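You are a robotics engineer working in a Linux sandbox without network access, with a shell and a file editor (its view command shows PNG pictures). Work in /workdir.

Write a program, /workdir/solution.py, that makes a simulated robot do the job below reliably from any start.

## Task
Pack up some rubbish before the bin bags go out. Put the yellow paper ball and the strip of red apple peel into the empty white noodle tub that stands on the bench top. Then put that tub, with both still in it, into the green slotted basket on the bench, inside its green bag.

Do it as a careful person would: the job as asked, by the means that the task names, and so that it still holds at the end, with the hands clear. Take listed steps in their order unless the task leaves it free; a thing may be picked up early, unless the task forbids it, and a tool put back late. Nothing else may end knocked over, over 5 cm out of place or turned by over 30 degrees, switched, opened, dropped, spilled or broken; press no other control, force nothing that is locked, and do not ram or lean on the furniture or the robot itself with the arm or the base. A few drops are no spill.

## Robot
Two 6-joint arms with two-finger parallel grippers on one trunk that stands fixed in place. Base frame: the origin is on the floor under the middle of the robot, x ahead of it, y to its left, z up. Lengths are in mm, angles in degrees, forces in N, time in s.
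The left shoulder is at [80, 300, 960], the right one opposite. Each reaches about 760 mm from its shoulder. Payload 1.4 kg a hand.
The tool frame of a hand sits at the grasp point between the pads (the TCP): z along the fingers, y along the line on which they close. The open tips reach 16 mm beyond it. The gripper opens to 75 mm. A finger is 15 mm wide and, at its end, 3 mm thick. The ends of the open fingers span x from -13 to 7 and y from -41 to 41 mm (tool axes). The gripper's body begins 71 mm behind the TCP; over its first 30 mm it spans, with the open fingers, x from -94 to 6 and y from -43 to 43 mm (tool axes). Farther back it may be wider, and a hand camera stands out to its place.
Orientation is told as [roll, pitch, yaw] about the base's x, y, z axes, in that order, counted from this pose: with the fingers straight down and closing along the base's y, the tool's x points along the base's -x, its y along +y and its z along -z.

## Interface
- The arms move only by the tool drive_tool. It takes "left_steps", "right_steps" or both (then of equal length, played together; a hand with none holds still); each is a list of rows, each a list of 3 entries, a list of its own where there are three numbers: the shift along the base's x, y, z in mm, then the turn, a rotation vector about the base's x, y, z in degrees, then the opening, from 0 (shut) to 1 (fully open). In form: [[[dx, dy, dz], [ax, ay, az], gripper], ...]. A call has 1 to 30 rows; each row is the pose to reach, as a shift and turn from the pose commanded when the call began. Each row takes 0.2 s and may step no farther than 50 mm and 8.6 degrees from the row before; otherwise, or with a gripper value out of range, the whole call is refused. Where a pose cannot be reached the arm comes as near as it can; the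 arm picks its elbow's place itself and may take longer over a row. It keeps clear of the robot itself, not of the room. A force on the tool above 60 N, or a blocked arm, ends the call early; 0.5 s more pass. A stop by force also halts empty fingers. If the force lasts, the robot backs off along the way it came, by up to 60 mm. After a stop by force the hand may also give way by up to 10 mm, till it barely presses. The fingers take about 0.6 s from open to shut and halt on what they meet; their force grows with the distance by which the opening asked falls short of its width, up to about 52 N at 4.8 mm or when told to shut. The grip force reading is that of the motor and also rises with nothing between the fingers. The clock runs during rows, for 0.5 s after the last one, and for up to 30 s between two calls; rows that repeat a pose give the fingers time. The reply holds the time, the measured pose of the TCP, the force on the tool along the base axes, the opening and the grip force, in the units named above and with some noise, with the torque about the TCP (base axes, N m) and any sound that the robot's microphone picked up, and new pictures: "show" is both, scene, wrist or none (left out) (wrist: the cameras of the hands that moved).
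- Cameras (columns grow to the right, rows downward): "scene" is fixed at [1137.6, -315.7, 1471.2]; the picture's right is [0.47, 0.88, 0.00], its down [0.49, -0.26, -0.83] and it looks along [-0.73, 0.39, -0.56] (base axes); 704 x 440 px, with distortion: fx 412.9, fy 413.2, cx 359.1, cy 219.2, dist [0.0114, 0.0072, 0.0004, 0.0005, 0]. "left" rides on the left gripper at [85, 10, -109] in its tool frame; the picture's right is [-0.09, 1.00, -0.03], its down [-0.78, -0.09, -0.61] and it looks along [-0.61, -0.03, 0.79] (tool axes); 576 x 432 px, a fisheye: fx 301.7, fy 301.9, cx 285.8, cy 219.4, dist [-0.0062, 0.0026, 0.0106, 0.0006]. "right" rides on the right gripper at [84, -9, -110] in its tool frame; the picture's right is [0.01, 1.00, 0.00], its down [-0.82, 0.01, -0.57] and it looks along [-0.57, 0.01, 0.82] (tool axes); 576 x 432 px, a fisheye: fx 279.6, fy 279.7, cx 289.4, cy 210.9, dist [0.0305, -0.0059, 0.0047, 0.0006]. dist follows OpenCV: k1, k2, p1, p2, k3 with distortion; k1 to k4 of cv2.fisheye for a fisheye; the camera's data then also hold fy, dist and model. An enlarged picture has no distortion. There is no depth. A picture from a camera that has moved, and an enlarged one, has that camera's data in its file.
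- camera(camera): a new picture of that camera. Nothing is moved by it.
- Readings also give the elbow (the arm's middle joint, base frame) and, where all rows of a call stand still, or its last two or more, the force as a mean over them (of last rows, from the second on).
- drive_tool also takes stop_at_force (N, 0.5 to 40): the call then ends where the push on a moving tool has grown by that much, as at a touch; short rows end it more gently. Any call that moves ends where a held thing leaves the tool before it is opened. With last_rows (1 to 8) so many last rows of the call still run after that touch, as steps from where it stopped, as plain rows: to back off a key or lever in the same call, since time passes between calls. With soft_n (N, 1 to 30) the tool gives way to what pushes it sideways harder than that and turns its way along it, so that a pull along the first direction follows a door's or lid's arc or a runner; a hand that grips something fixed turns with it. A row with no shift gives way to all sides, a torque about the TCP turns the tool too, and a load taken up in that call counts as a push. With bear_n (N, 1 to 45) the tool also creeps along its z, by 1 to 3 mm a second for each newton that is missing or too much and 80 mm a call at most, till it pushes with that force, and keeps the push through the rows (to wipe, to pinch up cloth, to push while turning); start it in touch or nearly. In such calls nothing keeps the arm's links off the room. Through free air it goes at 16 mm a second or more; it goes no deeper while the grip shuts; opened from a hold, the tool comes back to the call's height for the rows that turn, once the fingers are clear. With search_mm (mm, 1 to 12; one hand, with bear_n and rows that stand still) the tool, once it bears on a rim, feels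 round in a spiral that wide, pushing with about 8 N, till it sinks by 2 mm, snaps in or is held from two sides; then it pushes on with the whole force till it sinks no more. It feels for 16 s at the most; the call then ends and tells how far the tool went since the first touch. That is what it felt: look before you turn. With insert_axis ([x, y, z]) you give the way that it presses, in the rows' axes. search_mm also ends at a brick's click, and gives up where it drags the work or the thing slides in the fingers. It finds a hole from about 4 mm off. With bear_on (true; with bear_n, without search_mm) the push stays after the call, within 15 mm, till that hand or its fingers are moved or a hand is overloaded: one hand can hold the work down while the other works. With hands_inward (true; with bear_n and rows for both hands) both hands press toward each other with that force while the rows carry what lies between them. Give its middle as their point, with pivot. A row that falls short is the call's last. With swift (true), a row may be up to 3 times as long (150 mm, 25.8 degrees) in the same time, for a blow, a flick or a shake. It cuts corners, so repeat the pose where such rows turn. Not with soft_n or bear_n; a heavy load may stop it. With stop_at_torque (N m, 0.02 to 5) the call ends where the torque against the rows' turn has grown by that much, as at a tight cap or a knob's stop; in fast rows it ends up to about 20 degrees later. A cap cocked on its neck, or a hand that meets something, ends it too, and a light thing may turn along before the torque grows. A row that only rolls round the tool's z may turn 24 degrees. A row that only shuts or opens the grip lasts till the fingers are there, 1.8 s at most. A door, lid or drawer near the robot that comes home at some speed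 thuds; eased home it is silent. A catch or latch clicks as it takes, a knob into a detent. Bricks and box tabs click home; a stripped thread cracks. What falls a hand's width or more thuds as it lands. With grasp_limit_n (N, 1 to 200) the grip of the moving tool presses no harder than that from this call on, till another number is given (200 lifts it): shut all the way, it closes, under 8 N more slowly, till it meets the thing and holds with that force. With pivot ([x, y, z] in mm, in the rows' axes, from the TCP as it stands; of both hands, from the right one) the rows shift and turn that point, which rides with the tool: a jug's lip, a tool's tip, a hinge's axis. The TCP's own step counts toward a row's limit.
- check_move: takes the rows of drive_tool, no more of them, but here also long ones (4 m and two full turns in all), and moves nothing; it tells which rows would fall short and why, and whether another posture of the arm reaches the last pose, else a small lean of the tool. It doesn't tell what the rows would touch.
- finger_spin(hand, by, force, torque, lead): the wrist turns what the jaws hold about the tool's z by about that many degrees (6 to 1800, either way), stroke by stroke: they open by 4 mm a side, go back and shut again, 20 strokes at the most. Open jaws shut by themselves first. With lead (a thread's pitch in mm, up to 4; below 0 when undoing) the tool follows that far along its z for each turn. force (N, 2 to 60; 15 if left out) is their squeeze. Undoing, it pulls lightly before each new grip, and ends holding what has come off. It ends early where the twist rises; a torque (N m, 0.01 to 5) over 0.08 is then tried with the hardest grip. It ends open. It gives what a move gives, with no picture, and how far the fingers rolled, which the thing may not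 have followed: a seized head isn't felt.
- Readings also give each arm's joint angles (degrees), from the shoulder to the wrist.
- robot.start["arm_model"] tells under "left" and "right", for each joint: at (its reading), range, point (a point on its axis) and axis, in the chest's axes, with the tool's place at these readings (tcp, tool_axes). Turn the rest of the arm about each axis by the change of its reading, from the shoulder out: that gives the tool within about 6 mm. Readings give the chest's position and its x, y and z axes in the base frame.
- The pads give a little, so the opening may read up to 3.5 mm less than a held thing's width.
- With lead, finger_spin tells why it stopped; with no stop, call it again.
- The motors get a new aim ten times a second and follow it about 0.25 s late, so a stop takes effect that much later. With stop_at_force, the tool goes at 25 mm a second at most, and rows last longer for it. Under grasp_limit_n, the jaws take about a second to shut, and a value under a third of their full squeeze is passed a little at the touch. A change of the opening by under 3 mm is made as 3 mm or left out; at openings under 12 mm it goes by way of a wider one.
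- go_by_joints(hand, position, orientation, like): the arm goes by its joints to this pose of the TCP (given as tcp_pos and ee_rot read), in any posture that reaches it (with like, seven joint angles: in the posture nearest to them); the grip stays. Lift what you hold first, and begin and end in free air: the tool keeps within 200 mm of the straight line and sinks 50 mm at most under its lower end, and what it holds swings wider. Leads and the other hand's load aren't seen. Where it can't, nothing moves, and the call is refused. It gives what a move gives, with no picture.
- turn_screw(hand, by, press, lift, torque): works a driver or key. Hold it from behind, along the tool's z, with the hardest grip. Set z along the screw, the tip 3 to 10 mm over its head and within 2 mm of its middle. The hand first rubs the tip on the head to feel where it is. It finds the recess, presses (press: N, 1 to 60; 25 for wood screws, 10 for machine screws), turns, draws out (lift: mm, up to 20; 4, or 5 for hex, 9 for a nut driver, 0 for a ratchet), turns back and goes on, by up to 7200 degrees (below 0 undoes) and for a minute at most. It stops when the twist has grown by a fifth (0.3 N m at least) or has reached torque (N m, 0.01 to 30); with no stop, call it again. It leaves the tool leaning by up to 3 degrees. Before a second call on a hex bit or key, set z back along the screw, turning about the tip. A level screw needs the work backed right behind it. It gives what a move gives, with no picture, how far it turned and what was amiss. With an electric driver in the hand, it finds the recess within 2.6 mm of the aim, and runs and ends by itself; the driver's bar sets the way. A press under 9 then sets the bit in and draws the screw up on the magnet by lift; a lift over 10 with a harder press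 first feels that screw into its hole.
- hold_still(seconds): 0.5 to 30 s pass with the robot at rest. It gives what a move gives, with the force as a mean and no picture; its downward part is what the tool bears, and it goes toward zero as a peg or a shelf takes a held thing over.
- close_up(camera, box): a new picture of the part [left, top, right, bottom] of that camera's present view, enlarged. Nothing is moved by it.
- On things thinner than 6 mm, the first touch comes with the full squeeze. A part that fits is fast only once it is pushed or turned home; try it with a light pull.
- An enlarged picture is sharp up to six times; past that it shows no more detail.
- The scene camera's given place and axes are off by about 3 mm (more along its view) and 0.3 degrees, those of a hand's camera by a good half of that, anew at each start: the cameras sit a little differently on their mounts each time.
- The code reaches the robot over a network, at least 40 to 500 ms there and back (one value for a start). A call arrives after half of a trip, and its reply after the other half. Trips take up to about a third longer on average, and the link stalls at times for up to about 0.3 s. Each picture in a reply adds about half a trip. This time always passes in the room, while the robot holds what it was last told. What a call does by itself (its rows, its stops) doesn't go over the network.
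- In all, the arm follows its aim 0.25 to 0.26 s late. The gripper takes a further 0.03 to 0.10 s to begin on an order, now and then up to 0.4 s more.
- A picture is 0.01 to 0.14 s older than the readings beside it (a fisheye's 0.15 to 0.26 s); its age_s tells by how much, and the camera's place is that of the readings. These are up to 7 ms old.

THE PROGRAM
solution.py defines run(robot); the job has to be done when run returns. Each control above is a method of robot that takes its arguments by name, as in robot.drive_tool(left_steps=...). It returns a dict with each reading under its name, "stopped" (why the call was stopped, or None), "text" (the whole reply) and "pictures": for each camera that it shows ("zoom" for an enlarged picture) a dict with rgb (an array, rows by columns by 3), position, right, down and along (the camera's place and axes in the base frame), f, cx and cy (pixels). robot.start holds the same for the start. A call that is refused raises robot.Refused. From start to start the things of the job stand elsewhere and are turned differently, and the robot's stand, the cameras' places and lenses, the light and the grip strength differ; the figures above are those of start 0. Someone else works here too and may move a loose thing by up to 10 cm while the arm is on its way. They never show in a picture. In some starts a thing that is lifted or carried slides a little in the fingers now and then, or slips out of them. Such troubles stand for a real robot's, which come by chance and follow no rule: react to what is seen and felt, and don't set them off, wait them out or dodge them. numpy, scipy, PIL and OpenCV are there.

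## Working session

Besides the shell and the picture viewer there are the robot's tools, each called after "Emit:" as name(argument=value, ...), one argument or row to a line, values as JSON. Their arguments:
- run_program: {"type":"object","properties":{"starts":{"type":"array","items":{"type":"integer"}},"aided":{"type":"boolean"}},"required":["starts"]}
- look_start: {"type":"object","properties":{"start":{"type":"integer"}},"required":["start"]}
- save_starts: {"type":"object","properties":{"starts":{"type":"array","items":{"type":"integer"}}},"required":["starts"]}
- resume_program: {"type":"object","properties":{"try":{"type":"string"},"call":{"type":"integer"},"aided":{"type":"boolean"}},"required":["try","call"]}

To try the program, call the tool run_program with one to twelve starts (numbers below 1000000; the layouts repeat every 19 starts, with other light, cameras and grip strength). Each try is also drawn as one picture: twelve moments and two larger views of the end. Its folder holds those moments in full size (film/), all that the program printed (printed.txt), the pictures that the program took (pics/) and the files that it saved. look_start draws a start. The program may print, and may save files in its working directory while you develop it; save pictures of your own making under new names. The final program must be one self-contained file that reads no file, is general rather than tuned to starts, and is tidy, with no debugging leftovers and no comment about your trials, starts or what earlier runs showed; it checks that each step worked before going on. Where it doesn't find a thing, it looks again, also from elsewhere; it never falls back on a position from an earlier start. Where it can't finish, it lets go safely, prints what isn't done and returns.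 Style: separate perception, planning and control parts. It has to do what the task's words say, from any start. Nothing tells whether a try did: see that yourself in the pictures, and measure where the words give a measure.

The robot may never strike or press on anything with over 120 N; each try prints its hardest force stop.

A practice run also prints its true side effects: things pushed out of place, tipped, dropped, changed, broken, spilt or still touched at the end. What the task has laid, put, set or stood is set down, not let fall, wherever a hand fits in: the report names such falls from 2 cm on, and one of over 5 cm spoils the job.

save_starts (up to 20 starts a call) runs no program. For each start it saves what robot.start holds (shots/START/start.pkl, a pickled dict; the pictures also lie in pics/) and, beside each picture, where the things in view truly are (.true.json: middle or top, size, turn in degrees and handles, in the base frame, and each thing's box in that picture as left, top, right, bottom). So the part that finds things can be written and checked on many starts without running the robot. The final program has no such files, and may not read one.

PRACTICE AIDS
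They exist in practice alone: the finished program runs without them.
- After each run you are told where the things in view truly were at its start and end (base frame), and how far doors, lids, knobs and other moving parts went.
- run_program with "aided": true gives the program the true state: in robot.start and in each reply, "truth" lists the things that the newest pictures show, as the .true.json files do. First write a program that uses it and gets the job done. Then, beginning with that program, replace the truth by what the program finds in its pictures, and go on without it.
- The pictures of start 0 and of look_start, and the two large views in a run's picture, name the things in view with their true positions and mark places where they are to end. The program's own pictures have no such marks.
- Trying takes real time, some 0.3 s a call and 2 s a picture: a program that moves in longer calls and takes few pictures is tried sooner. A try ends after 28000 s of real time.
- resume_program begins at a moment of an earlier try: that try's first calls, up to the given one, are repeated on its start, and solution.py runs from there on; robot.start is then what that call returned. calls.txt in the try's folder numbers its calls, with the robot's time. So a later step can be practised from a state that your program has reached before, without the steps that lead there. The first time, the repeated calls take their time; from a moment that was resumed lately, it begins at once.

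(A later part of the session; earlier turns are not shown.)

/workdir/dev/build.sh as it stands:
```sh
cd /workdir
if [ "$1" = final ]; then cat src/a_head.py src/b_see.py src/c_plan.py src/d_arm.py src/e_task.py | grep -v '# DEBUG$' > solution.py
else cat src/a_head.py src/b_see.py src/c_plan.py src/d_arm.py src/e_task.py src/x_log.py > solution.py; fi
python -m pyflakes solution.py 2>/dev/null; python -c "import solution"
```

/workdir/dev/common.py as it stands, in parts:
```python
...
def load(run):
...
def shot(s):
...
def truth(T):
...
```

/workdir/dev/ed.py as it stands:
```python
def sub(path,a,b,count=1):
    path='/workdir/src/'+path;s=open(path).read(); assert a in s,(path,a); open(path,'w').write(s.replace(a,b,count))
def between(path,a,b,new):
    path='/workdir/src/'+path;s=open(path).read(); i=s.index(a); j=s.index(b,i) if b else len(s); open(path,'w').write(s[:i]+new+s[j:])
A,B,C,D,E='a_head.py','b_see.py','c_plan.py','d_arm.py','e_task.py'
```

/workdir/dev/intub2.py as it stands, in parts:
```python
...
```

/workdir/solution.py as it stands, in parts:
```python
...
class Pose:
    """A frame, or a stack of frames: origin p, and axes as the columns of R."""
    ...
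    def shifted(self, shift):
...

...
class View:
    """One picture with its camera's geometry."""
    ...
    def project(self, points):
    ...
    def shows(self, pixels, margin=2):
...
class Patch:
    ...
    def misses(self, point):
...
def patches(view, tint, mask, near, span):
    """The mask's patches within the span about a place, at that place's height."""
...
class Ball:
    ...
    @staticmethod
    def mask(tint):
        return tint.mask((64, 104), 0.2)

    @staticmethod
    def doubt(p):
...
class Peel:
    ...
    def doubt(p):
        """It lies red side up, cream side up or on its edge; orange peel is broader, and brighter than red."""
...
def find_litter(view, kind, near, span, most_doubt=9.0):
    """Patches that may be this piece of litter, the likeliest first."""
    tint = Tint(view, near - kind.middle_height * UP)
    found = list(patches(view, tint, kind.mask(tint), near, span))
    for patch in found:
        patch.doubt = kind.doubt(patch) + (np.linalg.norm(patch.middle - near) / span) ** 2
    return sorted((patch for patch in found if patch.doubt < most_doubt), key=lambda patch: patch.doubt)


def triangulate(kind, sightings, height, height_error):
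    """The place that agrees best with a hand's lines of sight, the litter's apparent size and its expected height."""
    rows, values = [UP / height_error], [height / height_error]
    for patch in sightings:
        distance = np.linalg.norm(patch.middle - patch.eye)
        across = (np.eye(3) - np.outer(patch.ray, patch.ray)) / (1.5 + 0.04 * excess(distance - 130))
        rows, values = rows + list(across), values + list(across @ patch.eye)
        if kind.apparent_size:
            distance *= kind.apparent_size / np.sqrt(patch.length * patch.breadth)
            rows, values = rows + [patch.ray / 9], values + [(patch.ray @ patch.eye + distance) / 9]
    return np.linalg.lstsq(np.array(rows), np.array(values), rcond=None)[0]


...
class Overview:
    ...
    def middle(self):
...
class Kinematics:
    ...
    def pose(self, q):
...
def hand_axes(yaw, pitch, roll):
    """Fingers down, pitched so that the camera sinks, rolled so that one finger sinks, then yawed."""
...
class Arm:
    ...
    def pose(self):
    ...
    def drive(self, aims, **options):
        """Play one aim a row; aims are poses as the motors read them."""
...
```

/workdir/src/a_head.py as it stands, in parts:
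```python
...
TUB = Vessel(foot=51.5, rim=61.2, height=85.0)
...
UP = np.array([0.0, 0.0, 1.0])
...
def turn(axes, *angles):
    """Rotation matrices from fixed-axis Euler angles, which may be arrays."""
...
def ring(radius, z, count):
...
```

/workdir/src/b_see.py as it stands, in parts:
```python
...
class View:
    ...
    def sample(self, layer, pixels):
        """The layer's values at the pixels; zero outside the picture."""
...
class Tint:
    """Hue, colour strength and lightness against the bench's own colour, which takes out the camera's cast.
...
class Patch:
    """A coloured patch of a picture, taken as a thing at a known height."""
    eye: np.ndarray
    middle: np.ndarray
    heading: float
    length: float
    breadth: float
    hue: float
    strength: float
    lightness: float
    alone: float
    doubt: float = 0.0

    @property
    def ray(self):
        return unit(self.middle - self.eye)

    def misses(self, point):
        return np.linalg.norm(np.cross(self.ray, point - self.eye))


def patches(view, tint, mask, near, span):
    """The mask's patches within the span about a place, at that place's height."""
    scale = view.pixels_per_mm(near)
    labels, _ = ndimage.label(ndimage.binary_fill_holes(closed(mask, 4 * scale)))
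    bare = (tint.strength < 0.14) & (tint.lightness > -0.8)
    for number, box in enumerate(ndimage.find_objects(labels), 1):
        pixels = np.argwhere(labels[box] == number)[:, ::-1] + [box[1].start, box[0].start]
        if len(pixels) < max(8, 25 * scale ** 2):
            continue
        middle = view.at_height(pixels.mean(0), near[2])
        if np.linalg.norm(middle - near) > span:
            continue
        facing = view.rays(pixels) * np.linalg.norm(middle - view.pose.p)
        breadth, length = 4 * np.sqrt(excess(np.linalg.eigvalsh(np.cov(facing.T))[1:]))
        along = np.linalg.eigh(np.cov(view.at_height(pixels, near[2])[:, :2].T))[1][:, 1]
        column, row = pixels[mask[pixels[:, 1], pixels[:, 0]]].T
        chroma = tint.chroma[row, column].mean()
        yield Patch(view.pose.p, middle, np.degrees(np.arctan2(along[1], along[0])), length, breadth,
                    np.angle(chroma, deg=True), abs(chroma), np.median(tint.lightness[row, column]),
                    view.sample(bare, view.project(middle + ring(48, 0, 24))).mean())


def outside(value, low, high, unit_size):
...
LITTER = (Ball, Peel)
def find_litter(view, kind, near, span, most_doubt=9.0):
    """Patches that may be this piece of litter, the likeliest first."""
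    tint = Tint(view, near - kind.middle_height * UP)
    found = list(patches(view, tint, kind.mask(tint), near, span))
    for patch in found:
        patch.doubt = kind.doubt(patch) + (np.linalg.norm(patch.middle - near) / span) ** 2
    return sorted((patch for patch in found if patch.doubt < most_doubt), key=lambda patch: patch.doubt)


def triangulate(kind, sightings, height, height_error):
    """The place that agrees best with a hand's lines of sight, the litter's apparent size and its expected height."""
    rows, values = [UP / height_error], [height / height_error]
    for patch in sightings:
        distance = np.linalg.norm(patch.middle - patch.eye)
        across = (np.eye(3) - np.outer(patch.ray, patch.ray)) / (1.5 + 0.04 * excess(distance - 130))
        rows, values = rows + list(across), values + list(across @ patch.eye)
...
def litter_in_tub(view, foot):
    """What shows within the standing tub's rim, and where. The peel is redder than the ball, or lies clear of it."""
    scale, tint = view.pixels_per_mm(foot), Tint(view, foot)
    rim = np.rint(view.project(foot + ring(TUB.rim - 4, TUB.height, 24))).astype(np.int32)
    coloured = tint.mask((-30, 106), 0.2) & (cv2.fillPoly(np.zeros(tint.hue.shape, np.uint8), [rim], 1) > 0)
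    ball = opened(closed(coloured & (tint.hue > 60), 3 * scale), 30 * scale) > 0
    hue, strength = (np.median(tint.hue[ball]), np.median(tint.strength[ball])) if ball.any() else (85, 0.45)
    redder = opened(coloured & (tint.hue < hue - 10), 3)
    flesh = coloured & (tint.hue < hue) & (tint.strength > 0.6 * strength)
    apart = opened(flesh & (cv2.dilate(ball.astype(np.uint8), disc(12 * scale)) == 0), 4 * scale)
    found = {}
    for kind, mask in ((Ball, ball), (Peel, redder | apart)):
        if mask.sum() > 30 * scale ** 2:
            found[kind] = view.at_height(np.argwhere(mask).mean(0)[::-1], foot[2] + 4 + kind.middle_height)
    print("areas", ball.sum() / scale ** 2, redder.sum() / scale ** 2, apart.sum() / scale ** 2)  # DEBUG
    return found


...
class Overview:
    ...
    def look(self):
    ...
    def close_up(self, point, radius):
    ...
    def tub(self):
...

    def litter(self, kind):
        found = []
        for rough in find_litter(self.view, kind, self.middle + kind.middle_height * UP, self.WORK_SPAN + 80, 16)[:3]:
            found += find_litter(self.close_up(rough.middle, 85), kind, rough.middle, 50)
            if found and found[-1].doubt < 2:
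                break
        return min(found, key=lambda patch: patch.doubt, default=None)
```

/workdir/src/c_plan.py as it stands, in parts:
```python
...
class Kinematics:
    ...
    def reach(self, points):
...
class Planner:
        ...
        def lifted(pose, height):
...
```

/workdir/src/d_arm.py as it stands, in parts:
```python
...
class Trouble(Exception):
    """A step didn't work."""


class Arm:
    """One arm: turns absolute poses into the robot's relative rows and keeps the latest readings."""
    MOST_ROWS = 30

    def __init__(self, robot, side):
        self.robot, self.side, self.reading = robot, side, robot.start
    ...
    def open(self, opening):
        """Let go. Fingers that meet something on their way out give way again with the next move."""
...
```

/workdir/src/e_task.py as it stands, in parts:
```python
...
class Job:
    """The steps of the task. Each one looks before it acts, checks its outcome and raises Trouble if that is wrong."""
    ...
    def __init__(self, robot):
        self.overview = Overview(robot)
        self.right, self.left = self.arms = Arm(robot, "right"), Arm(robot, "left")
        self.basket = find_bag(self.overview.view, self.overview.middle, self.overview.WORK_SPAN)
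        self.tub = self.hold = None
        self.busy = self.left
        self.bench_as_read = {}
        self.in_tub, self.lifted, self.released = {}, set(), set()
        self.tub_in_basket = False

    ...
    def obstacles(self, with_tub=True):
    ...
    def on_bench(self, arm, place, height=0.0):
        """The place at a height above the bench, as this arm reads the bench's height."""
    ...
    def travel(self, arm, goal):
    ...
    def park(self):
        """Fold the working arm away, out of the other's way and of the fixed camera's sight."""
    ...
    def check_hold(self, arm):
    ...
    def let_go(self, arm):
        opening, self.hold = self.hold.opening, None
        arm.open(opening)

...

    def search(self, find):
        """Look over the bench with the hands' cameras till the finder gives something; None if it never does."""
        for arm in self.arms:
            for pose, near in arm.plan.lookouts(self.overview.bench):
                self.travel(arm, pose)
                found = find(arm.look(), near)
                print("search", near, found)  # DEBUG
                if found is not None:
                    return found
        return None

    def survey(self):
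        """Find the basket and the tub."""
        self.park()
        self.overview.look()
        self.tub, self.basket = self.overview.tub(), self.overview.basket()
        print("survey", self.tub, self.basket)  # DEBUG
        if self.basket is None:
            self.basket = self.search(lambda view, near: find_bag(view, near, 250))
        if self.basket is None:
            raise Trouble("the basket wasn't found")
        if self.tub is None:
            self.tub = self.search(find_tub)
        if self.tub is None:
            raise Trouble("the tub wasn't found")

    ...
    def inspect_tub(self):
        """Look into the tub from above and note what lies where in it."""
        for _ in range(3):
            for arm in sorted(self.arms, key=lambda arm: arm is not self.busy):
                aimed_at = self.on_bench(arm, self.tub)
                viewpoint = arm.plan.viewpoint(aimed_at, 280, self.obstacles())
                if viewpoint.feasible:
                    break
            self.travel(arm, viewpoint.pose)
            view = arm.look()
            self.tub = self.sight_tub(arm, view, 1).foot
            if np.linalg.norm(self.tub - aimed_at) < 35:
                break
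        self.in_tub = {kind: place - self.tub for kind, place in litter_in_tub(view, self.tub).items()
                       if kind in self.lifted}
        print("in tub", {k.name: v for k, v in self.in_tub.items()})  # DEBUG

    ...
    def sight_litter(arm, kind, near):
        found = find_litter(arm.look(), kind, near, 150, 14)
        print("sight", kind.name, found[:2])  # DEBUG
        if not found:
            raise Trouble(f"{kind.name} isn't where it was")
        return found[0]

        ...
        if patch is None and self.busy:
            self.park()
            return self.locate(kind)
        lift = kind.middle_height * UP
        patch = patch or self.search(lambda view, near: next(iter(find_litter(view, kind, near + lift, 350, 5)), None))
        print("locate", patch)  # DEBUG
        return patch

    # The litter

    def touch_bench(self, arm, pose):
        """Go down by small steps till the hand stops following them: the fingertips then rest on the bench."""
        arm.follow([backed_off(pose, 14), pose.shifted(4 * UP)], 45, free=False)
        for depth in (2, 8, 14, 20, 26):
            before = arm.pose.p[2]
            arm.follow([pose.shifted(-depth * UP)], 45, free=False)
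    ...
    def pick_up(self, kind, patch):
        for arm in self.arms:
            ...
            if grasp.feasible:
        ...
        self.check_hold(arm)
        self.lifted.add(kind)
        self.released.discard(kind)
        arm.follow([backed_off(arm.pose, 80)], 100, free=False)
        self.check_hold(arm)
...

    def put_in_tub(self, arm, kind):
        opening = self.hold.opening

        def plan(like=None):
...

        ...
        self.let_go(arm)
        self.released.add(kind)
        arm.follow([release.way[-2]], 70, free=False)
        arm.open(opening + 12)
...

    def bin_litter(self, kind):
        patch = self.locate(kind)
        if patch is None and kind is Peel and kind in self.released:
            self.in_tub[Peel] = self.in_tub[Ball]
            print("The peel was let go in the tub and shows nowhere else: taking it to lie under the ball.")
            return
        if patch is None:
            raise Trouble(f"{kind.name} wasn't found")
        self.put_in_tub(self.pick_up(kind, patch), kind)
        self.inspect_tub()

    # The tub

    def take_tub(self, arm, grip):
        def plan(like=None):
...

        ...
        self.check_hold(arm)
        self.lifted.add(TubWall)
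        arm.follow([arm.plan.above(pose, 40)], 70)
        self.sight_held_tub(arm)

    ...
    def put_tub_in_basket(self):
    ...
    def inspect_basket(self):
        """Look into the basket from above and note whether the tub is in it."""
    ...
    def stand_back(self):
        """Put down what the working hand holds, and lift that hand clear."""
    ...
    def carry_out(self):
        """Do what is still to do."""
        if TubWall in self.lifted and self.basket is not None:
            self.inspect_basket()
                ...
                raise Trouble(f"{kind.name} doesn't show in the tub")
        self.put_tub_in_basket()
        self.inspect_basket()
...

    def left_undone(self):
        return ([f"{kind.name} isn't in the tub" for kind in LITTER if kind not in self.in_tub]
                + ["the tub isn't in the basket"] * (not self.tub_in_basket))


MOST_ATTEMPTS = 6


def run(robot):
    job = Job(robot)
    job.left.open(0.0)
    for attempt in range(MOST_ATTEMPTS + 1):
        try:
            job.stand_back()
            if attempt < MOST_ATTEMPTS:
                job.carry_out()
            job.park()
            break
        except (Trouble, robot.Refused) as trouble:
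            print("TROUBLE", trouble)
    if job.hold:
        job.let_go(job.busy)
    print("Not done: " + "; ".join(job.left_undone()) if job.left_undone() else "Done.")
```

```bash
cd /workdir/dev && python - <<'X'
from ed import *
sub(B,'''    def mask(tint):
        return tint.mask((-25, 88), 0.12) & tint.crests(16)
''','''    def masks(tint):
        crests = tint.crests(16)
        return [tint.mask((-25, 88), strength) & crests for strength in (0.12, 0.24, 0.4)] + [tint.mask((-25, 40), 0.24)]
''')
sub(B,'''    def mask(tint):
        return tint.mask((64, 104), 0.2)
''','''    def masks(tint):
        return [tint.mask((64, 104), 0.2), tint.mask((72, 98), 0.28)]
''')
between(B,'''    found = list(patches(view, tint, kind.mask''','''def triangulate''','''    candidates, found = [], []
    for rank, mask in enumerate(kind.masks(tint)):
        for patch in patches(view, tint, mask, near, span):
            patch.doubt = kind.doubt(patch) + (np.linalg.norm(patch.middle - near) / span) ** 2 + 3 * bool(rank)
            candidates.append(patch)
    for patch in sorted(candidates, key=lambda patch: patch.doubt):
        if patch.doubt < most_doubt and all(other.misses(patch.middle) > 25 for other in found):
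            found.append(patch)
    return found


''')
X
cd ..; sh dev/build.sh; cat > dev/lit2.py <<'X'
from common import *
import solution as S,collections
F={};FP=collections.defaultdict(list)
def feat(p): return np.array([p.doubt,p.length,p.breadth,p.hue,100*p.strength,100*p.lightness,100*p.alone])
def rec(tag,K,v,tr,b,id,tilt):
    tr=np.array(tr,float);cam=tag.split()[0];near=np.r_[tr[:2],b+K.middle_height] if cam!='scene' else np.r_[540,20,b+K.middle_height]
    if not v.shows(v.project(tr),15): return
    c=S.find_litter(v,K,near,dict(scene=500,zoom=200,far=350,wrist=150)[cam],40)
    good=[p for p in c if p.misses(tr)<(25 if cam in('scene','zoom') else 55)];bad=[p for p in c if not any(p is g for g in good)]
    if K is S.Peel: tag+=' up' if tilt<25 else ' side' if tilt<120 else ' flip'
    if not good or good[0].doubt>6: FP['MISS '+tag].append(id+(f'({good[0].doubt:.0f})' if good else ''))
    if good: F.setdefault(tag,[]).append(feat(good[0]))
    for p in bad:
        if p.doubt<10: FP['false '+' '.join(tag.split()[:2])].append(f'\n    {p.doubt:.1f} {id} {p.middle.round()} {feat(p).round()}')
kinds=[k for k in(('ball',S.Ball),('peel',S.Peel)) if k[0] in sys.argv]
for s in range(60):
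    d,T=shot(s);v=S.View(d['pictures']['scene']);b=T['tub']['foot_top_z'][0]
    for k,K in kinds: rec('scene '+k,K,v,T[k]['centre'],b,f's{s}',T[k]['tilt'])
for d in sorted(glob.glob('runs/009*')+glob.glob('runs/01*')):
    log=load(d[5:])
    if 'truth' not in log[0][2]: continue
    b=truth(log[0][2]['truth'])['tub']['foot_top_z'][0]
    for i,(n,kw,r) in enumerate(log[:110] if '011' in d else log):
        if n not in('camera','close_up'): continue
        T=truth(r['truth']);cam,p=list(r['pictures'].items())[0];v=S.View(p)
        for k,K in kinds:
            t=T[k]
            if not t or not -3<t['centre'][2]-b<K.middle_height+(0.6 if k=='peel' else 2): continue
            c=cam if cam in('scene','zoom') else 'far' if np.linalg.norm(v.pose.p-t['centre'])>300 else 'wrist'
            rec(c+' '+k,K,v,t['centre'],b,f'{d[6:8]}_{d[14:]}#{i}',t['tilt'])
for k,v in sorted(FP.items()): print(k,len(v),*sorted(v)[:10 if 'false' in k else 16])
print('doubt len br hue str light alone')
for k,v in sorted(F.items()): print(k,len(v),np.percentile(v,[3,50,97],axis=0).round().astype(int).tolist())
X
time python dev/lit2.py peel
```

```text
MISS far peel flip 2 11_74#69 11_74#95
MISS far peel side 10 11_73#101(8) 11_73#105 11_73#107(7) 11_73#59(6) 11_73#63 11_73#65 11_73#68 11_73#84 11_73#86(8) 11_73#89
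MISS far peel up 4 10_66#30 10_67#32 11_75#20(11) 11_78#20
MISS scene peel side 2 12_74#103 12_74#46
false far peel 162 
    1.0 12_82#103 [349. -14. 774.] [  1.  34.   2.  39.  14. -76.  42.] 
    1.2 11_74#60 [502. 123. 766.] [  1.  28.  12.  78.  26. -54.  88.] 
    1.2 11_74#86 [503. 123. 766.] [  1.  29.  14.  77.  25. -51.  83.] 
    1.3 12_74#106 [620. -73. 766.] [  1.  44.  12.  80.  29. -20.  50.] 
    1.9 11_76#18 [800.   9. 767.] [  2.  47.  13.  44.  42. -42.  92.] 
    10.0 11_74#88 [478.  94. 766.] [ 10.  36.  18.  73.  35. -62.  71.] 
    2.0 12_82#85 [197. -27. 774.] [   2.   21.    6.    2.   12. -210.   42.] 
    2.3 11_73#101 [ 567. -388.  759.] [  2.  34.   3.  54.  14. -24. 100.] 
    2.3 11_73#59 [ 565. -386.  759.] [  2.  34.   3.  54.  14. -24. 100.] 
    2.3 11_73#80 [ 566. -387.  759.] [  2.  27.   3.  56.  14. -23. 100.]
false scene peel 325 
    0.3 10_71#30 [ 466. -263.  766.] [   0.   31.    4.    7.   18. -174.   67.] 
    0.3 10_71#4 [ 468. -265.  766.] [   0.   26.    5.   16.   18. -197.   67.] 
    0.3 10_71#7 [ 468. -264.  766.] [   0.   31.    4.   12.   17. -187.   67.] 
    0.7 10_65#29 [ 420. -152.  772.] [  1.  23.   4.  44.  13. -92.  50.] 
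    0.8 s55 [899. 162. 766.] [  1.  24.  10.  34.  21. -55.  54.] 
    1.5 10_71#30 [190. 274. 766.] [   1.   28.    5.    8.   16. -237.   54.] 
    1.7 12_80#4 [888. 265. 773.] [  2.  33.  11.  62.  25. -35.  54.] 
    1.7 12_80#7 [888. 265. 773.] [  2.  33.  11.  62.  24. -33.  54.] 
    1.8 10_66#31 [293.  53. 773.] [   2.   27.    7.   68.   15. -195.   71.] 
    2.0 s37 [1014.  171.  774.] [  2.  31.   5.  79.  28. -43.  62.]
false wrist peel 70 
    0.8 09_64#30 [ 606. -323.  758.] [   1.   35.   10.   31.   16. -213.   46.] 
    2.1 12_74#53 [629. -76. 766.] [  2.  41.  12.  83.  28. -25.  83.] 
    2.4 12_80#12 [616.   6. 773.] [  2.  45.  10.  83.  29. -13.  79.] 
    2.8 10_65#33 [499.   5. 772.] [   3.   41.   11.   80.   13. -153.   79.] 
    2.8 12_80#14 [ 501. -142.  773.] [  3.  28.   2.  38.  14. -16. 100.] 
    2.9 12_81#33 [584. -48. 772.] [  3.  25.  14.  85.  40. -21.  79.] 
    3.4 12_74#128 [ 525. -291.  766.] [  3.  26.  10.  39.  25. -58.  62.] 
    3.5 12_74#14 [ 448. -203.  766.] [   4.   37.    6.   35.   27. -102.   54.] 
    3.5 12_82#18 [ 520. -185.  774.] [   3.   21.    5.   -8.   24. -169.   54.] 
    3.7 11_74#40 [ 463. -226.  766.] [   4.   26.    8.   36.   28. -107.   46.]
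false zoom peel 13 
    1.0 11_74#32 [ 450. -198.  766.] [   1.   43.    2.   39.   16. -149.   50.] 
    1.1 10_67#8 [ 424. -196.  761.] [   1.   34.    2.   46.   15. -122.   50.] 
    2.1 11_72#34 [ 507. -238.  761.] [   2.   44.    1.   38.   17. -122.   83.] 
    2.5 12_82#101 [ 663. -146.  774.] [  3.  41.  15.  79.  35. -13.  50.] 
    2.9 09_64#28 [ 516. -202.  758.] [   3.   45.    3.   51.   23. -141.   38.] 
    2.9 12_81#122 [ 456. -196.  772.] [  3.  33.  14.  45.  22. -57.  29.] 
    3.1 12_82#73 [ 662. -141.  774.] [  3.  25.   7.  81.  32. -11.  33.] 
    5.8 09_61#28 [414. -62. 773.] [  6.  52.   1.  46.  25. -46.  75.] 
    7.1 12_74#8 [654. -80. 766.] [  7.  18.  11.  71.  43. -79. 100.] 
    7.6 12_74#27 [654. -80. 766.] [  8.  17.  11.  71.  43. -83. 100.]
doubt len br hue str light alone
far peel flip 17 [[1, 23, 9, 63, 17, -22, 100], [1, 35, 10, 67, 19, -16, 100], [1, 43, 12, 74, 26, 1, 100]]
far peel side 24 [[0, 14, 3, 22, 13, -121, 90], [0, 40, 7, 37, 41, -85, 100], [8, 46, 9, 58, 75, -43, 100]]
far peel up 15 [[0, 16, 5, 9, 25, -173, 39], [0, 28, 9, 20, 44, -91, 100], [8, 43, 10, 84, 75, -53, 100]]
scene peel flip 11 [[1, 28, 10, 62, 17, -12, 100], [1, 29, 11, 63, 17, -11, 100], [1, 39, 12, 72, 20, 5, 100]]
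scene peel side 20 [[0, 21, 4, 11, 14, -84, 83], [0, 30, 6, 23, 16, -57, 100], [3, 42, 11, 52, 46, -32, 100]]
scene peel up 127 [[0, 25, 9, 1, 24, -109, 79], [0, 37, 10, 19, 49, -79, 100], [0, 42, 12, 41, 68, -58, 100]]
wrist peel flip 6 [[1, 26, 10, 74, 22, -67, 81], [1, 36, 10, 78, 25, -17, 98], [2, 39, 11, 84, 31, -2, 100]]
wrist peel side 43 [[0, 19, 5, 14, 33, -156, 47], [0, 31, 7, 27, 63, -119, 92], [3, 39, 8, 43, 75, -94, 100]]
wrist peel up 90 [[0, 21, 7, -1, 45, -190, 57], [0, 34, 10, 24, 69, -121, 92], [1, 43, 11, 45, 90, -80, 100]]
zoom peel flip 2 [[1, 40, 11, 70, 24, -6, 100], [1, 42, 11, 74, 27, 1, 100], [1, 45, 11, 79, 30, 8, 100]]
zoom peel side 17 [[0, 38, 9, 15, 25, -128, 68], [0, 44, 9, 37, 40, -96, 100], [3, 52, 11, 55, 78, -45, 100]]
zoom peel up 34 [[0, 32, 9, 2, 48, -139, 58], [0, 39, 10, 16, 83, -116, 100], [1, 45, 11, 49, 103, -98, 100]]
real	0m28.814s
user	0m27.003s
sys	0m0.615s
```

```bash
cd /workdir/dev && python - <<'X'
from ed import *
sub(B,'''    alone: float
''','''    alone: float
    unevenness: float
''')
sub(B,'''        yield Patch(view.pose.p, middle, np.degrees(np.arctan2(along[1], along[0])), length, breadth,
                    np.angle(chroma, deg=True), abs(chroma), np.median(tint.lightness[row, column]),
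                    view.sample(bare, view.project(middle + ring(48, 0, 24))).mean())
''','''        heading = np.degrees(np.arctan2(along[1], along[0]))
        close_by = view.project(middle + (ring(1, 0, 40) * [length / 2 + 12, breadth / 2 + 12, 0]) @ turn("z", heading).T)
        yield Patch(view.pose.p, middle, heading, length, breadth,
                    np.angle(chroma, deg=True), abs(chroma), np.median(tint.lightness[row, column]),
                    view.sample(bare, view.project(middle + ring(48, 0, 24))).mean(),
                    view.sample(tint.lightness, close_by).std())
''')
X
cd ..; sh dev/build.sh; sed -i 's/100\*p.alone\])/100*p.alone,100*p.unevenness])/; s/^        if p.doubt<10: FP/        if p.doubt<10: F.setdefault("zz false "+cam,[]).append(feat(p)); FP/' dev/lit2.py; python dev/lit2.py peel | tail -16
```

```text
far peel flip 17 [[1, 23, 9, 63, 17, -22, 100, 2], [1, 35, 10, 67, 19, -16, 100, 3], [1, 43, 12, 74, 26, 1, 100, 17]]
far peel side 24 [[0, 14, 3, 22, 13, -121, 90, 3], [0, 40, 7, 37, 41, -85, 100, 7], [8, 46, 9, 58, 75, -43, 100, 23]]
far peel up 15 [[0, 16, 5, 9, 25, -173, 39, 3], [0, 28, 9, 20, 44, -91, 100, 16], [8, 43, 10, 84, 75, -53, 100, 73]]
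scene peel flip 11 [[1, 28, 10, 62, 17, -12, 100, 2], [1, 29, 11, 63, 17, -11, 100, 3], [1, 39, 12, 72, 20, 5, 100, 4]]
scene peel side 20 [[0, 21, 4, 11, 14, -84, 83, 2], [0, 30, 6, 23, 16, -57, 100, 7], [3, 42, 11, 52, 46, -32, 100, 24]]
scene peel up 127 [[0, 25, 9, 1, 24, -109, 79, 2], [0, 37, 10, 19, 49, -79, 100, 5], [0, 42, 12, 41, 68, -58, 100, 12]]
wrist peel flip 6 [[1, 26, 10, 74, 22, -67, 81, 7], [1, 36, 10, 78, 25, -17, 98, 9], [2, 39, 11, 84, 31, -2, 100, 20]]
wrist peel side 43 [[0, 19, 5, 14, 33, -156, 47, 5], [0, 31, 7, 27, 63, -119, 92, 14], [3, 39, 8, 43, 75, -94, 100, 41]]
wrist peel up 90 [[0, 21, 7, -1, 45, -190, 57, 3], [0, 34, 10, 24, 69, -121, 92, 11], [1, 43, 11, 45, 90, -80, 100, 34]]
zoom peel flip 2 [[1, 40, 11, 70, 24, -6, 100, 3], [1, 42, 11, 74, 27, 1, 100, 4], [1, 45, 11, 79, 30, 8, 100, 5]]
zoom peel side 17 [[0, 38, 9, 15, 25, -128, 68, 2], [0, 44, 9, 37, 40, -96, 100, 3], [3, 52, 11, 55, 78, -45, 100, 27]]
zoom peel up 34 [[0, 32, 9, 2, 48, -139, 58, 2], [0, 39, 10, 16, 83, -116, 100, 4], [1, 45, 11, 49, 103, -98, 100, 9]]
zz false far 162 [[2, 14, 3, 13, 13, -197, 16, 6], [6, 27, 10, 59, 40, -57, 50, 26], [10, 53, 16, 86, 58, -19, 100, 69]]
zz false scene 325 [[2, 14, 3, 30, 12, -207, 21, 3], [5, 31, 8, 61, 33, -54, 83, 26], [10, 58, 16, 85, 58, -9, 100, 68]]
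zz false wrist 70 [[2, 15, 3, 12, 14, -169, 33, 7], [6, 26, 7, 54, 27, -56, 54, 33], [9, 55, 17, 87, 50, -13, 88, 72]]
zz false zoom 13 [[1, 14, 1, 38, 16, -146, 31, 2], [3, 33, 5, 70, 29, -79, 50, 12], [8, 49, 15, 82, 44, -7, 100, 73]]
```

```bash
cd /workdir/dev && python - <<'X'
from ed import *
between(B,'''        """It lies red side up''','''    @staticmethod
    def moved(before, after):
        return Ball''','''        """Red side up it is dark and strong. Cream side up or on edge it is faint, and counts on plain bench only."""
        red = (outside(p.hue, 0, 44, 5) + outside(p.lightness, -2.0, -0.6, 0.15) + outside(p.strength, 0.4, 2, 0.06)
               + outside(p.breadth, 5, 12.5, 1.2) + outside(p.alone, 0.55, 1, 0.2))
        faint = (outside(p.hue, 10, 82, 4) + outside(p.lightness, -0.9, 0.2, 0.15) + outside(p.strength, 0, 0.36, 0.04)
                 + outside(p.breadth, 3.5, 12, 1) + outside(p.alone, 0.9, 1, 0.12) + outside(p.unevenness, 0, 0.1, 0.06))
        return min(red, 2 + faint) + outside(p.length, 27, 48, 4)

''')
X
cd ..; sh dev/build.sh; python - <<'X'
s=open('dev/lit2.py').read()
s=s.replace("        if p.doubt<10:","        if p.doubt<10 and min(np.linalg.norm(p.middle[:2]-[80,y]) for y in(-300,300))<760 and not any(T[k] and p.misses(np.array(T[k]['centre']))<60 for k in('ball','tub') if k not in tag):")
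open('dev/lit2.py','w').write(s)
X
python dev/lit2.py peel | grep -v "^[a-z]* peel .*\]\]"
```

```text
MISS far peel flip 2 11_74#69 11_74#95
MISS far peel side 10 11_73#101(14) 11_73#105 11_73#107(12) 11_73#59(10) 11_73#63 11_73#65 11_73#68 11_73#84 11_73#86(13) 11_73#89
MISS far peel up 6 10_66#30 10_67#32 11_75#18 11_75#20 11_78#18(8) 11_78#20
MISS scene peel side 6 12_74#103 12_74#46 12_82#100(8) 12_82#72(8) 12_82#82(8) 12_82#90(7)
MISS scene peel up 3 11_73#31(6) 11_73#4(8) 11_73#7(7)
false far peel 21 
    10.0 11_74#88 [ 372. -153.  766.] [ 10.  32.   4.  39.  25. -59.  46.  37.] 
    3.8 11_73#68 [751.   2. 759.] [  4.  41.  10.  44.  48. -57. 100.  14.] 
    3.8 11_73#89 [751.   2. 759.] [  4.  38.  10.  43.  47. -58. 100.  15.] 
    4.5 11_73#80 [ 566. -387.  759.] [  5.  27.   3.  56.  14. -23. 100.  19.] 
    4.6 11_73#101 [ 567. -388.  759.] [  5.  34.   3.  54.  14. -24. 100.  19.] 
    4.6 11_73#59 [ 565. -386.  759.] [  5.  34.   3.  54.  14. -24. 100.  19.] 
    5.5 11_73#65 [773.  24. 759.] [  6.  35.  11.  49.  53. -49. 100.  16.] 
    5.6 11_73#63 [745.   9. 759.] [  6.  31.  12.  50.  55. -51. 100.  11.] 
    5.8 11_73#107 [775.  24. 759.] [  6.  33.  12.  50.  53. -50. 100.  14.] 
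    5.8 11_73#86 [775.  24. 759.] [  6.  35.  12.  50.  53. -50. 100.  17.]
false scene peel 15 
    5.5 s26 [ 440. -151.  758.] [  6.  28.   3.  48.  41. -88.  67.  37.] 
    6.2 11_73#46 [779.  -6. 759.] [  6.  32.   8.  36.  36. -36. 100.  23.] 
    6.3 s26 [ 471. -176.  758.] [  6.  23.   4.  49.  43. -86.  54.  70.] 
    6.4 11_73#98 [780.  -6. 759.] [  6.  34.   8.  37.  36. -36. 100.  23.] 
    6.5 11_73#31 [779.  -8. 759.] [  7.  35.   9.  36.  35. -36. 100.  24.] 
    6.6 11_73#54 [779.  -7. 759.] [  7.  35.   9.  37.  35. -36. 100.  25.] 
    6.8 11_73#96 [779.  -6. 759.] [  7.  30.   8.  37.  35. -35. 100.  23.] 
    7.1 11_73#7 [779.  -7. 759.] [  7.  34.  10.  36.  36. -32. 100.  25.] 
    7.1 11_73#91 [779.  -6. 759.] [  7.  30.   8.  37.  35. -34. 100.  23.] 
    7.2 11_73#70 [780.  -6. 759.] [  7.  33.   9.  36.  35. -33. 100.  25.]
false wrist peel 9 
    6.1 12_80#14 [ 501. -142.  773.] [  6.  28.   2.  38.  14. -16. 100.  18.] 
    8.0 11_74#40 [ 463. -226.  766.] [   8.   26.    8.   36.   28. -107.   46.   70.] 
    8.6 12_74#14 [ 448. -203.  766.] [   9.   37.    6.   35.   27. -102.   54.   73.] 
    8.8 11_74#34 [ 429. -181.  766.] [   9.   24.    6.   35.   27. -109.   58.   72.] 
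    8.9 12_74#17 [ 460. -217.  766.] [   9.   24.    6.   36.   27. -103.   50.   70.] 
    9.1 12_82#37 [ 538. -224.  774.] [  9.  28.  13.  46.  26. -81.  50.  59.] 
    9.5 12_74#110 [ 361. -115.  766.] [  10.   22.    5.   36.   27. -108.   58.   65.] 
    9.8 12_82#63 [ 476. -183.  774.] [ 10.  30.  12.  39.  26. -85.  38.  57.] 
    9.9 12_74#128 [ 525. -291.  766.] [ 10.  26.  10.  39.  25. -58.  62.  44.]
doubt len br hue str light alone
zz false far 21 [[4, 24, 3, 38, 13, -68, 46, 10], [7, 34, 10, 50, 47, -52, 100, 17], [10, 48, 15, 56, 58, -23, 100, 68]]
zz false scene 15 [[6, 23, 3, 33, 27, -94, 40, 19], [7, 33, 8, 36, 35, -36, 100, 25], [9, 43, 11, 48, 42, -32, 100, 66]]
zz false wrist 9 [[7, 23, 3, 35, 17, -109, 40, 24], [9, 26, 6, 36, 27, -102, 54, 65], [10, 36, 13, 44, 28, -26, 91, 73]]
```

```bash
cd /workdir/dev && python - <<'X'
from ed import *
between(B,'''    """Patches that may be this piece''','''def triangulate''','''    """Patches that may be this piece of litter, the likeliest first.

    The later, stricter masks count only where the earlier ones ran together with something larger.
    """
    tint, found = Tint(view, near - kind.middle_height * UP), []
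    for mask in kind.masks(tint):
        found += [patch for patch in patches(view, tint, mask, near, span)
                  if patch.length < 80 and all(other.misses(patch.middle) > 25 for other in found)]
    for patch in found:
        patch.doubt = kind.doubt(patch) + (np.linalg.norm(patch.middle - near) / span) ** 2
    return sorted((patch for patch in found if patch.doubt < most_doubt), key=lambda patch: patch.doubt)


''')
between(B,'''    def litter(self, kind):''',None,'''    def litter(self, kind, allowed):
        """The likeliest allowed patch in close-ups of what looks like the litter or, failing that, of the whole bench."""
        middle, found = self.middle + kind.middle_height * UP, []
        likely = list(filter(allowed, find_litter(self.view, kind, middle, self.WORK_SPAN + 80, 16)))
        tiles = [middle + [x, y, 0] for x in (-110, 110) for y in (-320, -100, 120)]
        for place, radius, span in [(patch.middle, 85, 50) for patch in likely[:3]] + [(tile, 130, 250) for tile in tiles]:
            found += filter(allowed, find_litter(self.close_up(place, radius), kind, place, span, 7))
            if any(patch.doubt < 3 for patch in found):
                break
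        return min(found, key=lambda patch: patch.doubt, default=None)
''')
sub(B,'''tint.hue < hue - 10), 3)''','''tint.hue < hue - 18), 3)''')
sub(D,'''    """A step didn't work."""
''','''    """A step didn't work."""
    weight = 1


class DeadEnd(Trouble):
    """A step didn't work, and another go is unlikely to help."""
    weight = 5
''')
between(E,'''    def search(self, find):''','''    def survey''','''    def search(self, find, likely=None):
        """Look over the bench with the hands' cameras till the finder gives something; None if it never does."""
        for arm in self.arms:
            lookouts = list(arm.plan.lookouts(self.overview.bench))
            if likely is not None:
                near = self.on_bench(arm, likely)
                viewpoint = arm.plan.viewpoint(near, 290, self.obstacles())
                lookouts = [(viewpoint.pose, near)] * int(viewpoint.feasible) + lookouts
            for pose, near in lookouts:
                self.travel(arm, pose)
                found = find(arm.look(), near)
                print("search", near, found)  # DEBUG
                if found is not None:
                    return found
        return None

''')
between(E,'''        found = find_litter(arm.look(), kind, near, 150, 14)''','''    # The litter''','''        found = find_litter(arm.look(), kind, near, 150, 16)
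        found = [patch for patch in found if patch.misses(near) < 20] + [patch for patch in found if patch.doubt < 7]
        print("sight", kind.name, found[:1])  # DEBUG
        if not found:
            raise Trouble(f"{kind.name} isn't where it was")
        return found[0]

    def lies_free(self, patch):
        """Whether the patch is on the robot's part of the bench, and not something seen within the tub."""
        return (min(arm.kin.reach(patch.middle) for arm in self.arms) < 780
                and patch.misses(self.tub + TUB.height / 2 * UP) > TUB.foot)

    def locate(self, kind):
        """The litter on the bench; None if it shows in the tub, or nowhere."""
        def find(view, near):
            return next(filter(self.lies_free, find_litter(view, kind, near + kind.middle_height * UP, 350, 4.5)), None)

        if kind in self.last_seen:
            self.park()
        self.overview.look()
        patch = self.overview.litter(kind, self.lies_free)
        if patch is None and self.busy:
            self.park()
            return self.locate(kind)
        if patch is None and kind in self.last_seen:
            self.inspect_tub()
        if patch is None and kind not in self.in_tub:
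            patch = self.search(find, self.last_seen.get(kind))
        print("locate", patch)  # DEBUG
        return patch

''')
sub(E,'''self.in_tub, self.lifted, self.released = {}, set(), set()''','''self.in_tub, self.last_seen = {}, {}''')
sub(E,'''if kind in self.lifted}''','''if kind in self.last_seen}''')
sub(E,'''        self.lifted.add(kind)
        self.released.discard(kind)
''','')
sub(E,'''        self.released.add(kind)
''','')
sub(E,'''        self.lifted.add(TubWall)
''','')
sub(E,'''        opening, self.hold = self.hold.opening, None
''','''        self.last_seen[self.hold.kind] = arm.pose.p
        opening, self.hold = self.hold.opening, None
''')
between(E,'''    def bin_litter''','''    # The tub''','''    def bin_litter(self, kind):
        """Get it into the tub. A peel that has been let go and shows nowhere may lie under the ball, so that passes."""
        patch = self.locate(kind)
        if patch is not None:
            self.put_in_tub(self.pick_up(kind, patch))
            self.inspect_tub()
            if kind not in self.in_tub:
                raise Trouble(f"{kind.name} doesn't show in the tub")
        elif kind not in self.in_tub and not (kind is Peel and kind in self.last_seen):
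            raise DeadEnd(f"{kind.name} wasn't found")

''')
sub(E,'''def put_in_tub(self, arm, kind):''','''def put_in_tub(self, arm):''')
between(E,'''        if TubWall in self.lifted and''','''        self.put_tub_in_basket()''','''        tub_handled = TubWall in self.last_seen
        if tub_handled and self.basket is not None:
            self.inspect_basket()
        if self.tub_in_basket:
            return
        self.survey()
        if tub_handled:
            self.inspect_tub()
        for kind in LITTER:
            if kind not in self.in_tub:
                self.bin_litter(kind)
''')
sub(E,'''isn't in the tub" for kind''','''wasn't seen in the tub" for kind''')
sub(E,'''"the tub isn't in the basket"''','''"the tub wasn't seen in the basket"''')
between(E,'''MOST_ATTEMPTS = 6''',None,'''def run(robot):
    job, patience = Job(robot), 15
    job.left.open(0.0)
    while patience > -8:
        try:
            job.stand_back()
            if patience > 0:
                job.carry_out()
            job.park()
            break
        except (Trouble, robot.Refused) as trouble:
            print("TROUBLE", trouble)
            patience -= getattr(trouble, "weight", DeadEnd.weight)
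    if job.hold:
        job.let_go(job.busy)
    print("Not done: " + "; ".join(job.left_undone()) if job.left_undone() else "Done.")
''')
import re
p='/workdir/src/e_task.py';s=open(p).read()
s=re.sub(r'raise Trouble\((f?"[^"]*(wasn\'t found|out of reach)")\)',r'raise DeadEnd(\1)',s).replace('last_seen','let_go_at');open(p,'w').write(s)
X
cd ..; sh dev/build.sh; python dev/lit2.py peel ball| grep -v "^[a-z]* peel .*\]\]" | grep -v "^    \([6-9]\|10\)\."; python dev/intub2.py 009 010 011 | tr '|' '\n' | grep -v "b/B \|bp/BP\| / "
```

```text
MISS far ball 14 10_67#32 12_74#128(34) 12_80#12(26) 12_80#14 12_80#40(19) 12_80#45(13) 12_81#51 12_82#105 12_82#107 12_82#77(38) 12_82#79 12_82#87 12_82#95 12_82#97
MISS far peel flip 2 11_74#69 11_74#95
MISS far peel side 10 11_73#101(14) 11_73#105 11_73#107(12) 11_73#59(10) 11_73#63 11_73#65 11_73#68 11_73#84 11_73#86(13) 11_73#89
MISS far peel up 6 10_66#30 10_67#32 11_75#18 11_75#20 11_78#18(8) 11_78#20
MISS scene peel side 6 12_74#103 12_74#46 12_82#100(8) 12_82#72(8) 12_82#82(8) 12_82#90(7)
MISS scene peel up 3 11_73#31(6) 11_73#4(8) 11_73#7(10)
MISS wrist ball 18 09_61#14(9) 10_69#16(13) 12_74#130 12_74#134 12_74#17(34) 12_74#31(10) 12_74#33(39) 12_74#37 12_74#53(29) 12_74#57 12_80#18 12_81#33(23) 12_81#35(13) 12_81#39 12_81#97 12_82#14(13)
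false far ball 1 
false far peel 19 
    4.5 11_73#80 [ 566. -387.  759.] [  5.  27.   3.  56.  14. -23. 100.  19.] 
    4.6 11_73#101 [ 567. -388.  759.] [  5.  34.   3.  54.  14. -24. 100.  19.] 
    4.6 11_73#59 [ 565. -386.  759.] [  5.  34.   3.  54.  14. -24. 100.  19.] 
false scene ball 4 
    3.4 s48 [830. 380. 778.] [  3.  47.  43.  77.  88.   7. 100.   8.] 
    3.9 s35 [721. 480. 776.] [  4.  46.  34.  77.  84. -42.  75.  30.] 
false scene peel 9 
    2.5 s26 [ 440. -151.  758.] [  3.  28.   3.  48.  41. -88.  67.  37.] 
    3.3 s26 [ 471. -176.  758.] [  3.  23.   4.  49.  43. -86.  54.  70.] 
    5.2 s8 [ 582. -338.  772.] [  5.  35.   6.  35.  30. -79.  29.  16.] 
    5.4 s8 [357. -79. 772.] [  5.  48.   8.  40.  26. -57.  92.  34.] 
false wrist peel 15 
    5.0 11_74#40 [ 463. -226.  766.] [   5.   26.    8.   36.   28. -107.   46.   70.] 
    5.8 11_74#34 [ 429. -181.  766.] [   6.   24.    6.   35.   27. -109.   58.   72.] 
    5.9 12_74#17 [ 460. -217.  766.] [   6.   24.    6.   36.   27. -103.   50.   70.] 
false zoom peel 1 
doubt len br hue str light alone
far ball 24 [[0, 24, 9, 78, 27, -30, 45, 4], [0, 49, 45, 83, 38, -10, 88, 19], [35, 53, 47, 90, 44, -4, 100, 53]]
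scene ball 130 [[0, 47, 43, 72, 29, -42, 96, 3], [0, 52, 47, 80, 38, -9, 100, 8], [2, 55, 50, 88, 48, 17, 100, 30]]
wrist ball 100 [[0, 33, 11, 78, 26, -65, 37, 9], [0, 48, 43, 88, 37, -19, 81, 30], [26, 59, 53, 95, 49, 5, 100, 62]]
zoom ball 43 [[0, 50, 43, 74, 32, -46, 64, 3], [0, 52, 47, 79, 43, -14, 100, 6], [1, 54, 50, 86, 54, 10, 100, 33]]
zz false far 20 [[5, 21, 3, 36, 13, -78, 33, 18], [7, 29, 6, 40, 25, -57, 50, 29], [9, 56, 18, 66, 34, -23, 100, 68]]
zz false scene 13 [[3, 20, 3, 33, 24, -95, 10, 2], [6, 28, 8, 48, 41, -64, 62, 30], [10, 51, 47, 81, 96, 4, 100, 66]]
zz false wrist 15 [[5, 21, 3, 35, 19, -108, 41, 16], [7, 30, 6, 39, 26, -84, 46, 57], [10, 55, 13, 45, 28, -29, 84, 71]]
zz false zoom 1 [[8, 25, 9, 53, 41, -90, 12, 41], [8, 25, 9, 53, 41, -90, 12, 41], [8, 25, 9, 53, 41, -90, 12, 41]]
009_start68 
```

```bash
cd /workdir/dev && python - <<'X'
from ed import *
sub(B,'''+ outside(p.alone, 0.55, 1, 0.2))''','''+ outside(p.alone, 0.55, 1, 0.2) + outside(p.unevenness, 0, 0.25, 0.12))''')
sub(E,'''near, 150, 16)''','''near, 150, 25)''')
X
cd ..; cat > src/x_drop.py <<'X'


def run(robot):
    job = Job(robot); job.left.open(0.0); job.stand_back(); job.survey()
    rnd = np.random.default_rng(int(abs(job.tub[0]) * 100)); arm = job.right
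    def true(name):
        r = robot.camera(camera="right")
        t = next((t for t in r["truth"] if t["name"] == name), None)
        if t is None:
            job.park(); t = next((t for t in robot.camera(camera="scene")["truth"] if t["name"] == name), None)
        return t
    home = np.array(true("apple peel")["centre"]) + [30, 30, 0]; ball = np.array(true("paper ball")["centre"])
    shut = arm.shut
    for i in range(16):
        force, extra = VARIANTS[i % len(VARIANTS)]
        def my_shut(_):
            if extra: arm.drive([arm.aim.shifted(-extra * k / 2 * UP) for k in (1, 2)])
            shut(force)
        arm.shut = my_shut
        try:
            job.stand_back()
            t = true("apple peel"); print("TRUE", t and f'{t["tilt"]}/f{force}x{extra}')
            if t is None or t["centre"][2] < 500: break
            c = np.array(t["centre"], float)
            job.pick_up(Peel, Patch(c + 300 * UP, c, t["yaw"], 40, 10, 20, .5, -1, 1, 0)); print("PICKED", arm.width, arm.reading["right_grip_force"])
            for _ in range(300):
                spot = np.r_[home[:2] + rnd.uniform(-40, 40, 2), job.overview.bench]
                if np.linalg.norm(spot - job.tub) > 140 and np.linalg.norm(spot - ball) > 90: break
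            job.travel(arm, Pose(spot + [-30, 30, 130], hand_axes(40, 20, 15))); job.check_hold(arm)
            job.travel(arm, Pose(spot + rnd.uniform(45, 60) * UP, hand_axes(rnd.uniform(-20, 80), 20, rnd.uniform(-25, 25)))); job.check_hold(arm)
            print("CARRIED"); job.let_go(arm); arm.open(40)
        except (Trouble, IndexError) as e:
            print("TROUBLE", e)
VARIANTS = [(10, 0), (5, 0), (10, 12), (5, 12)]
X
cat src/[a-d]_*.py src/e_task.py src/x_drop.py src/x_log.py > solution.py; python -c "import solution"
```

```text
(no output)
```

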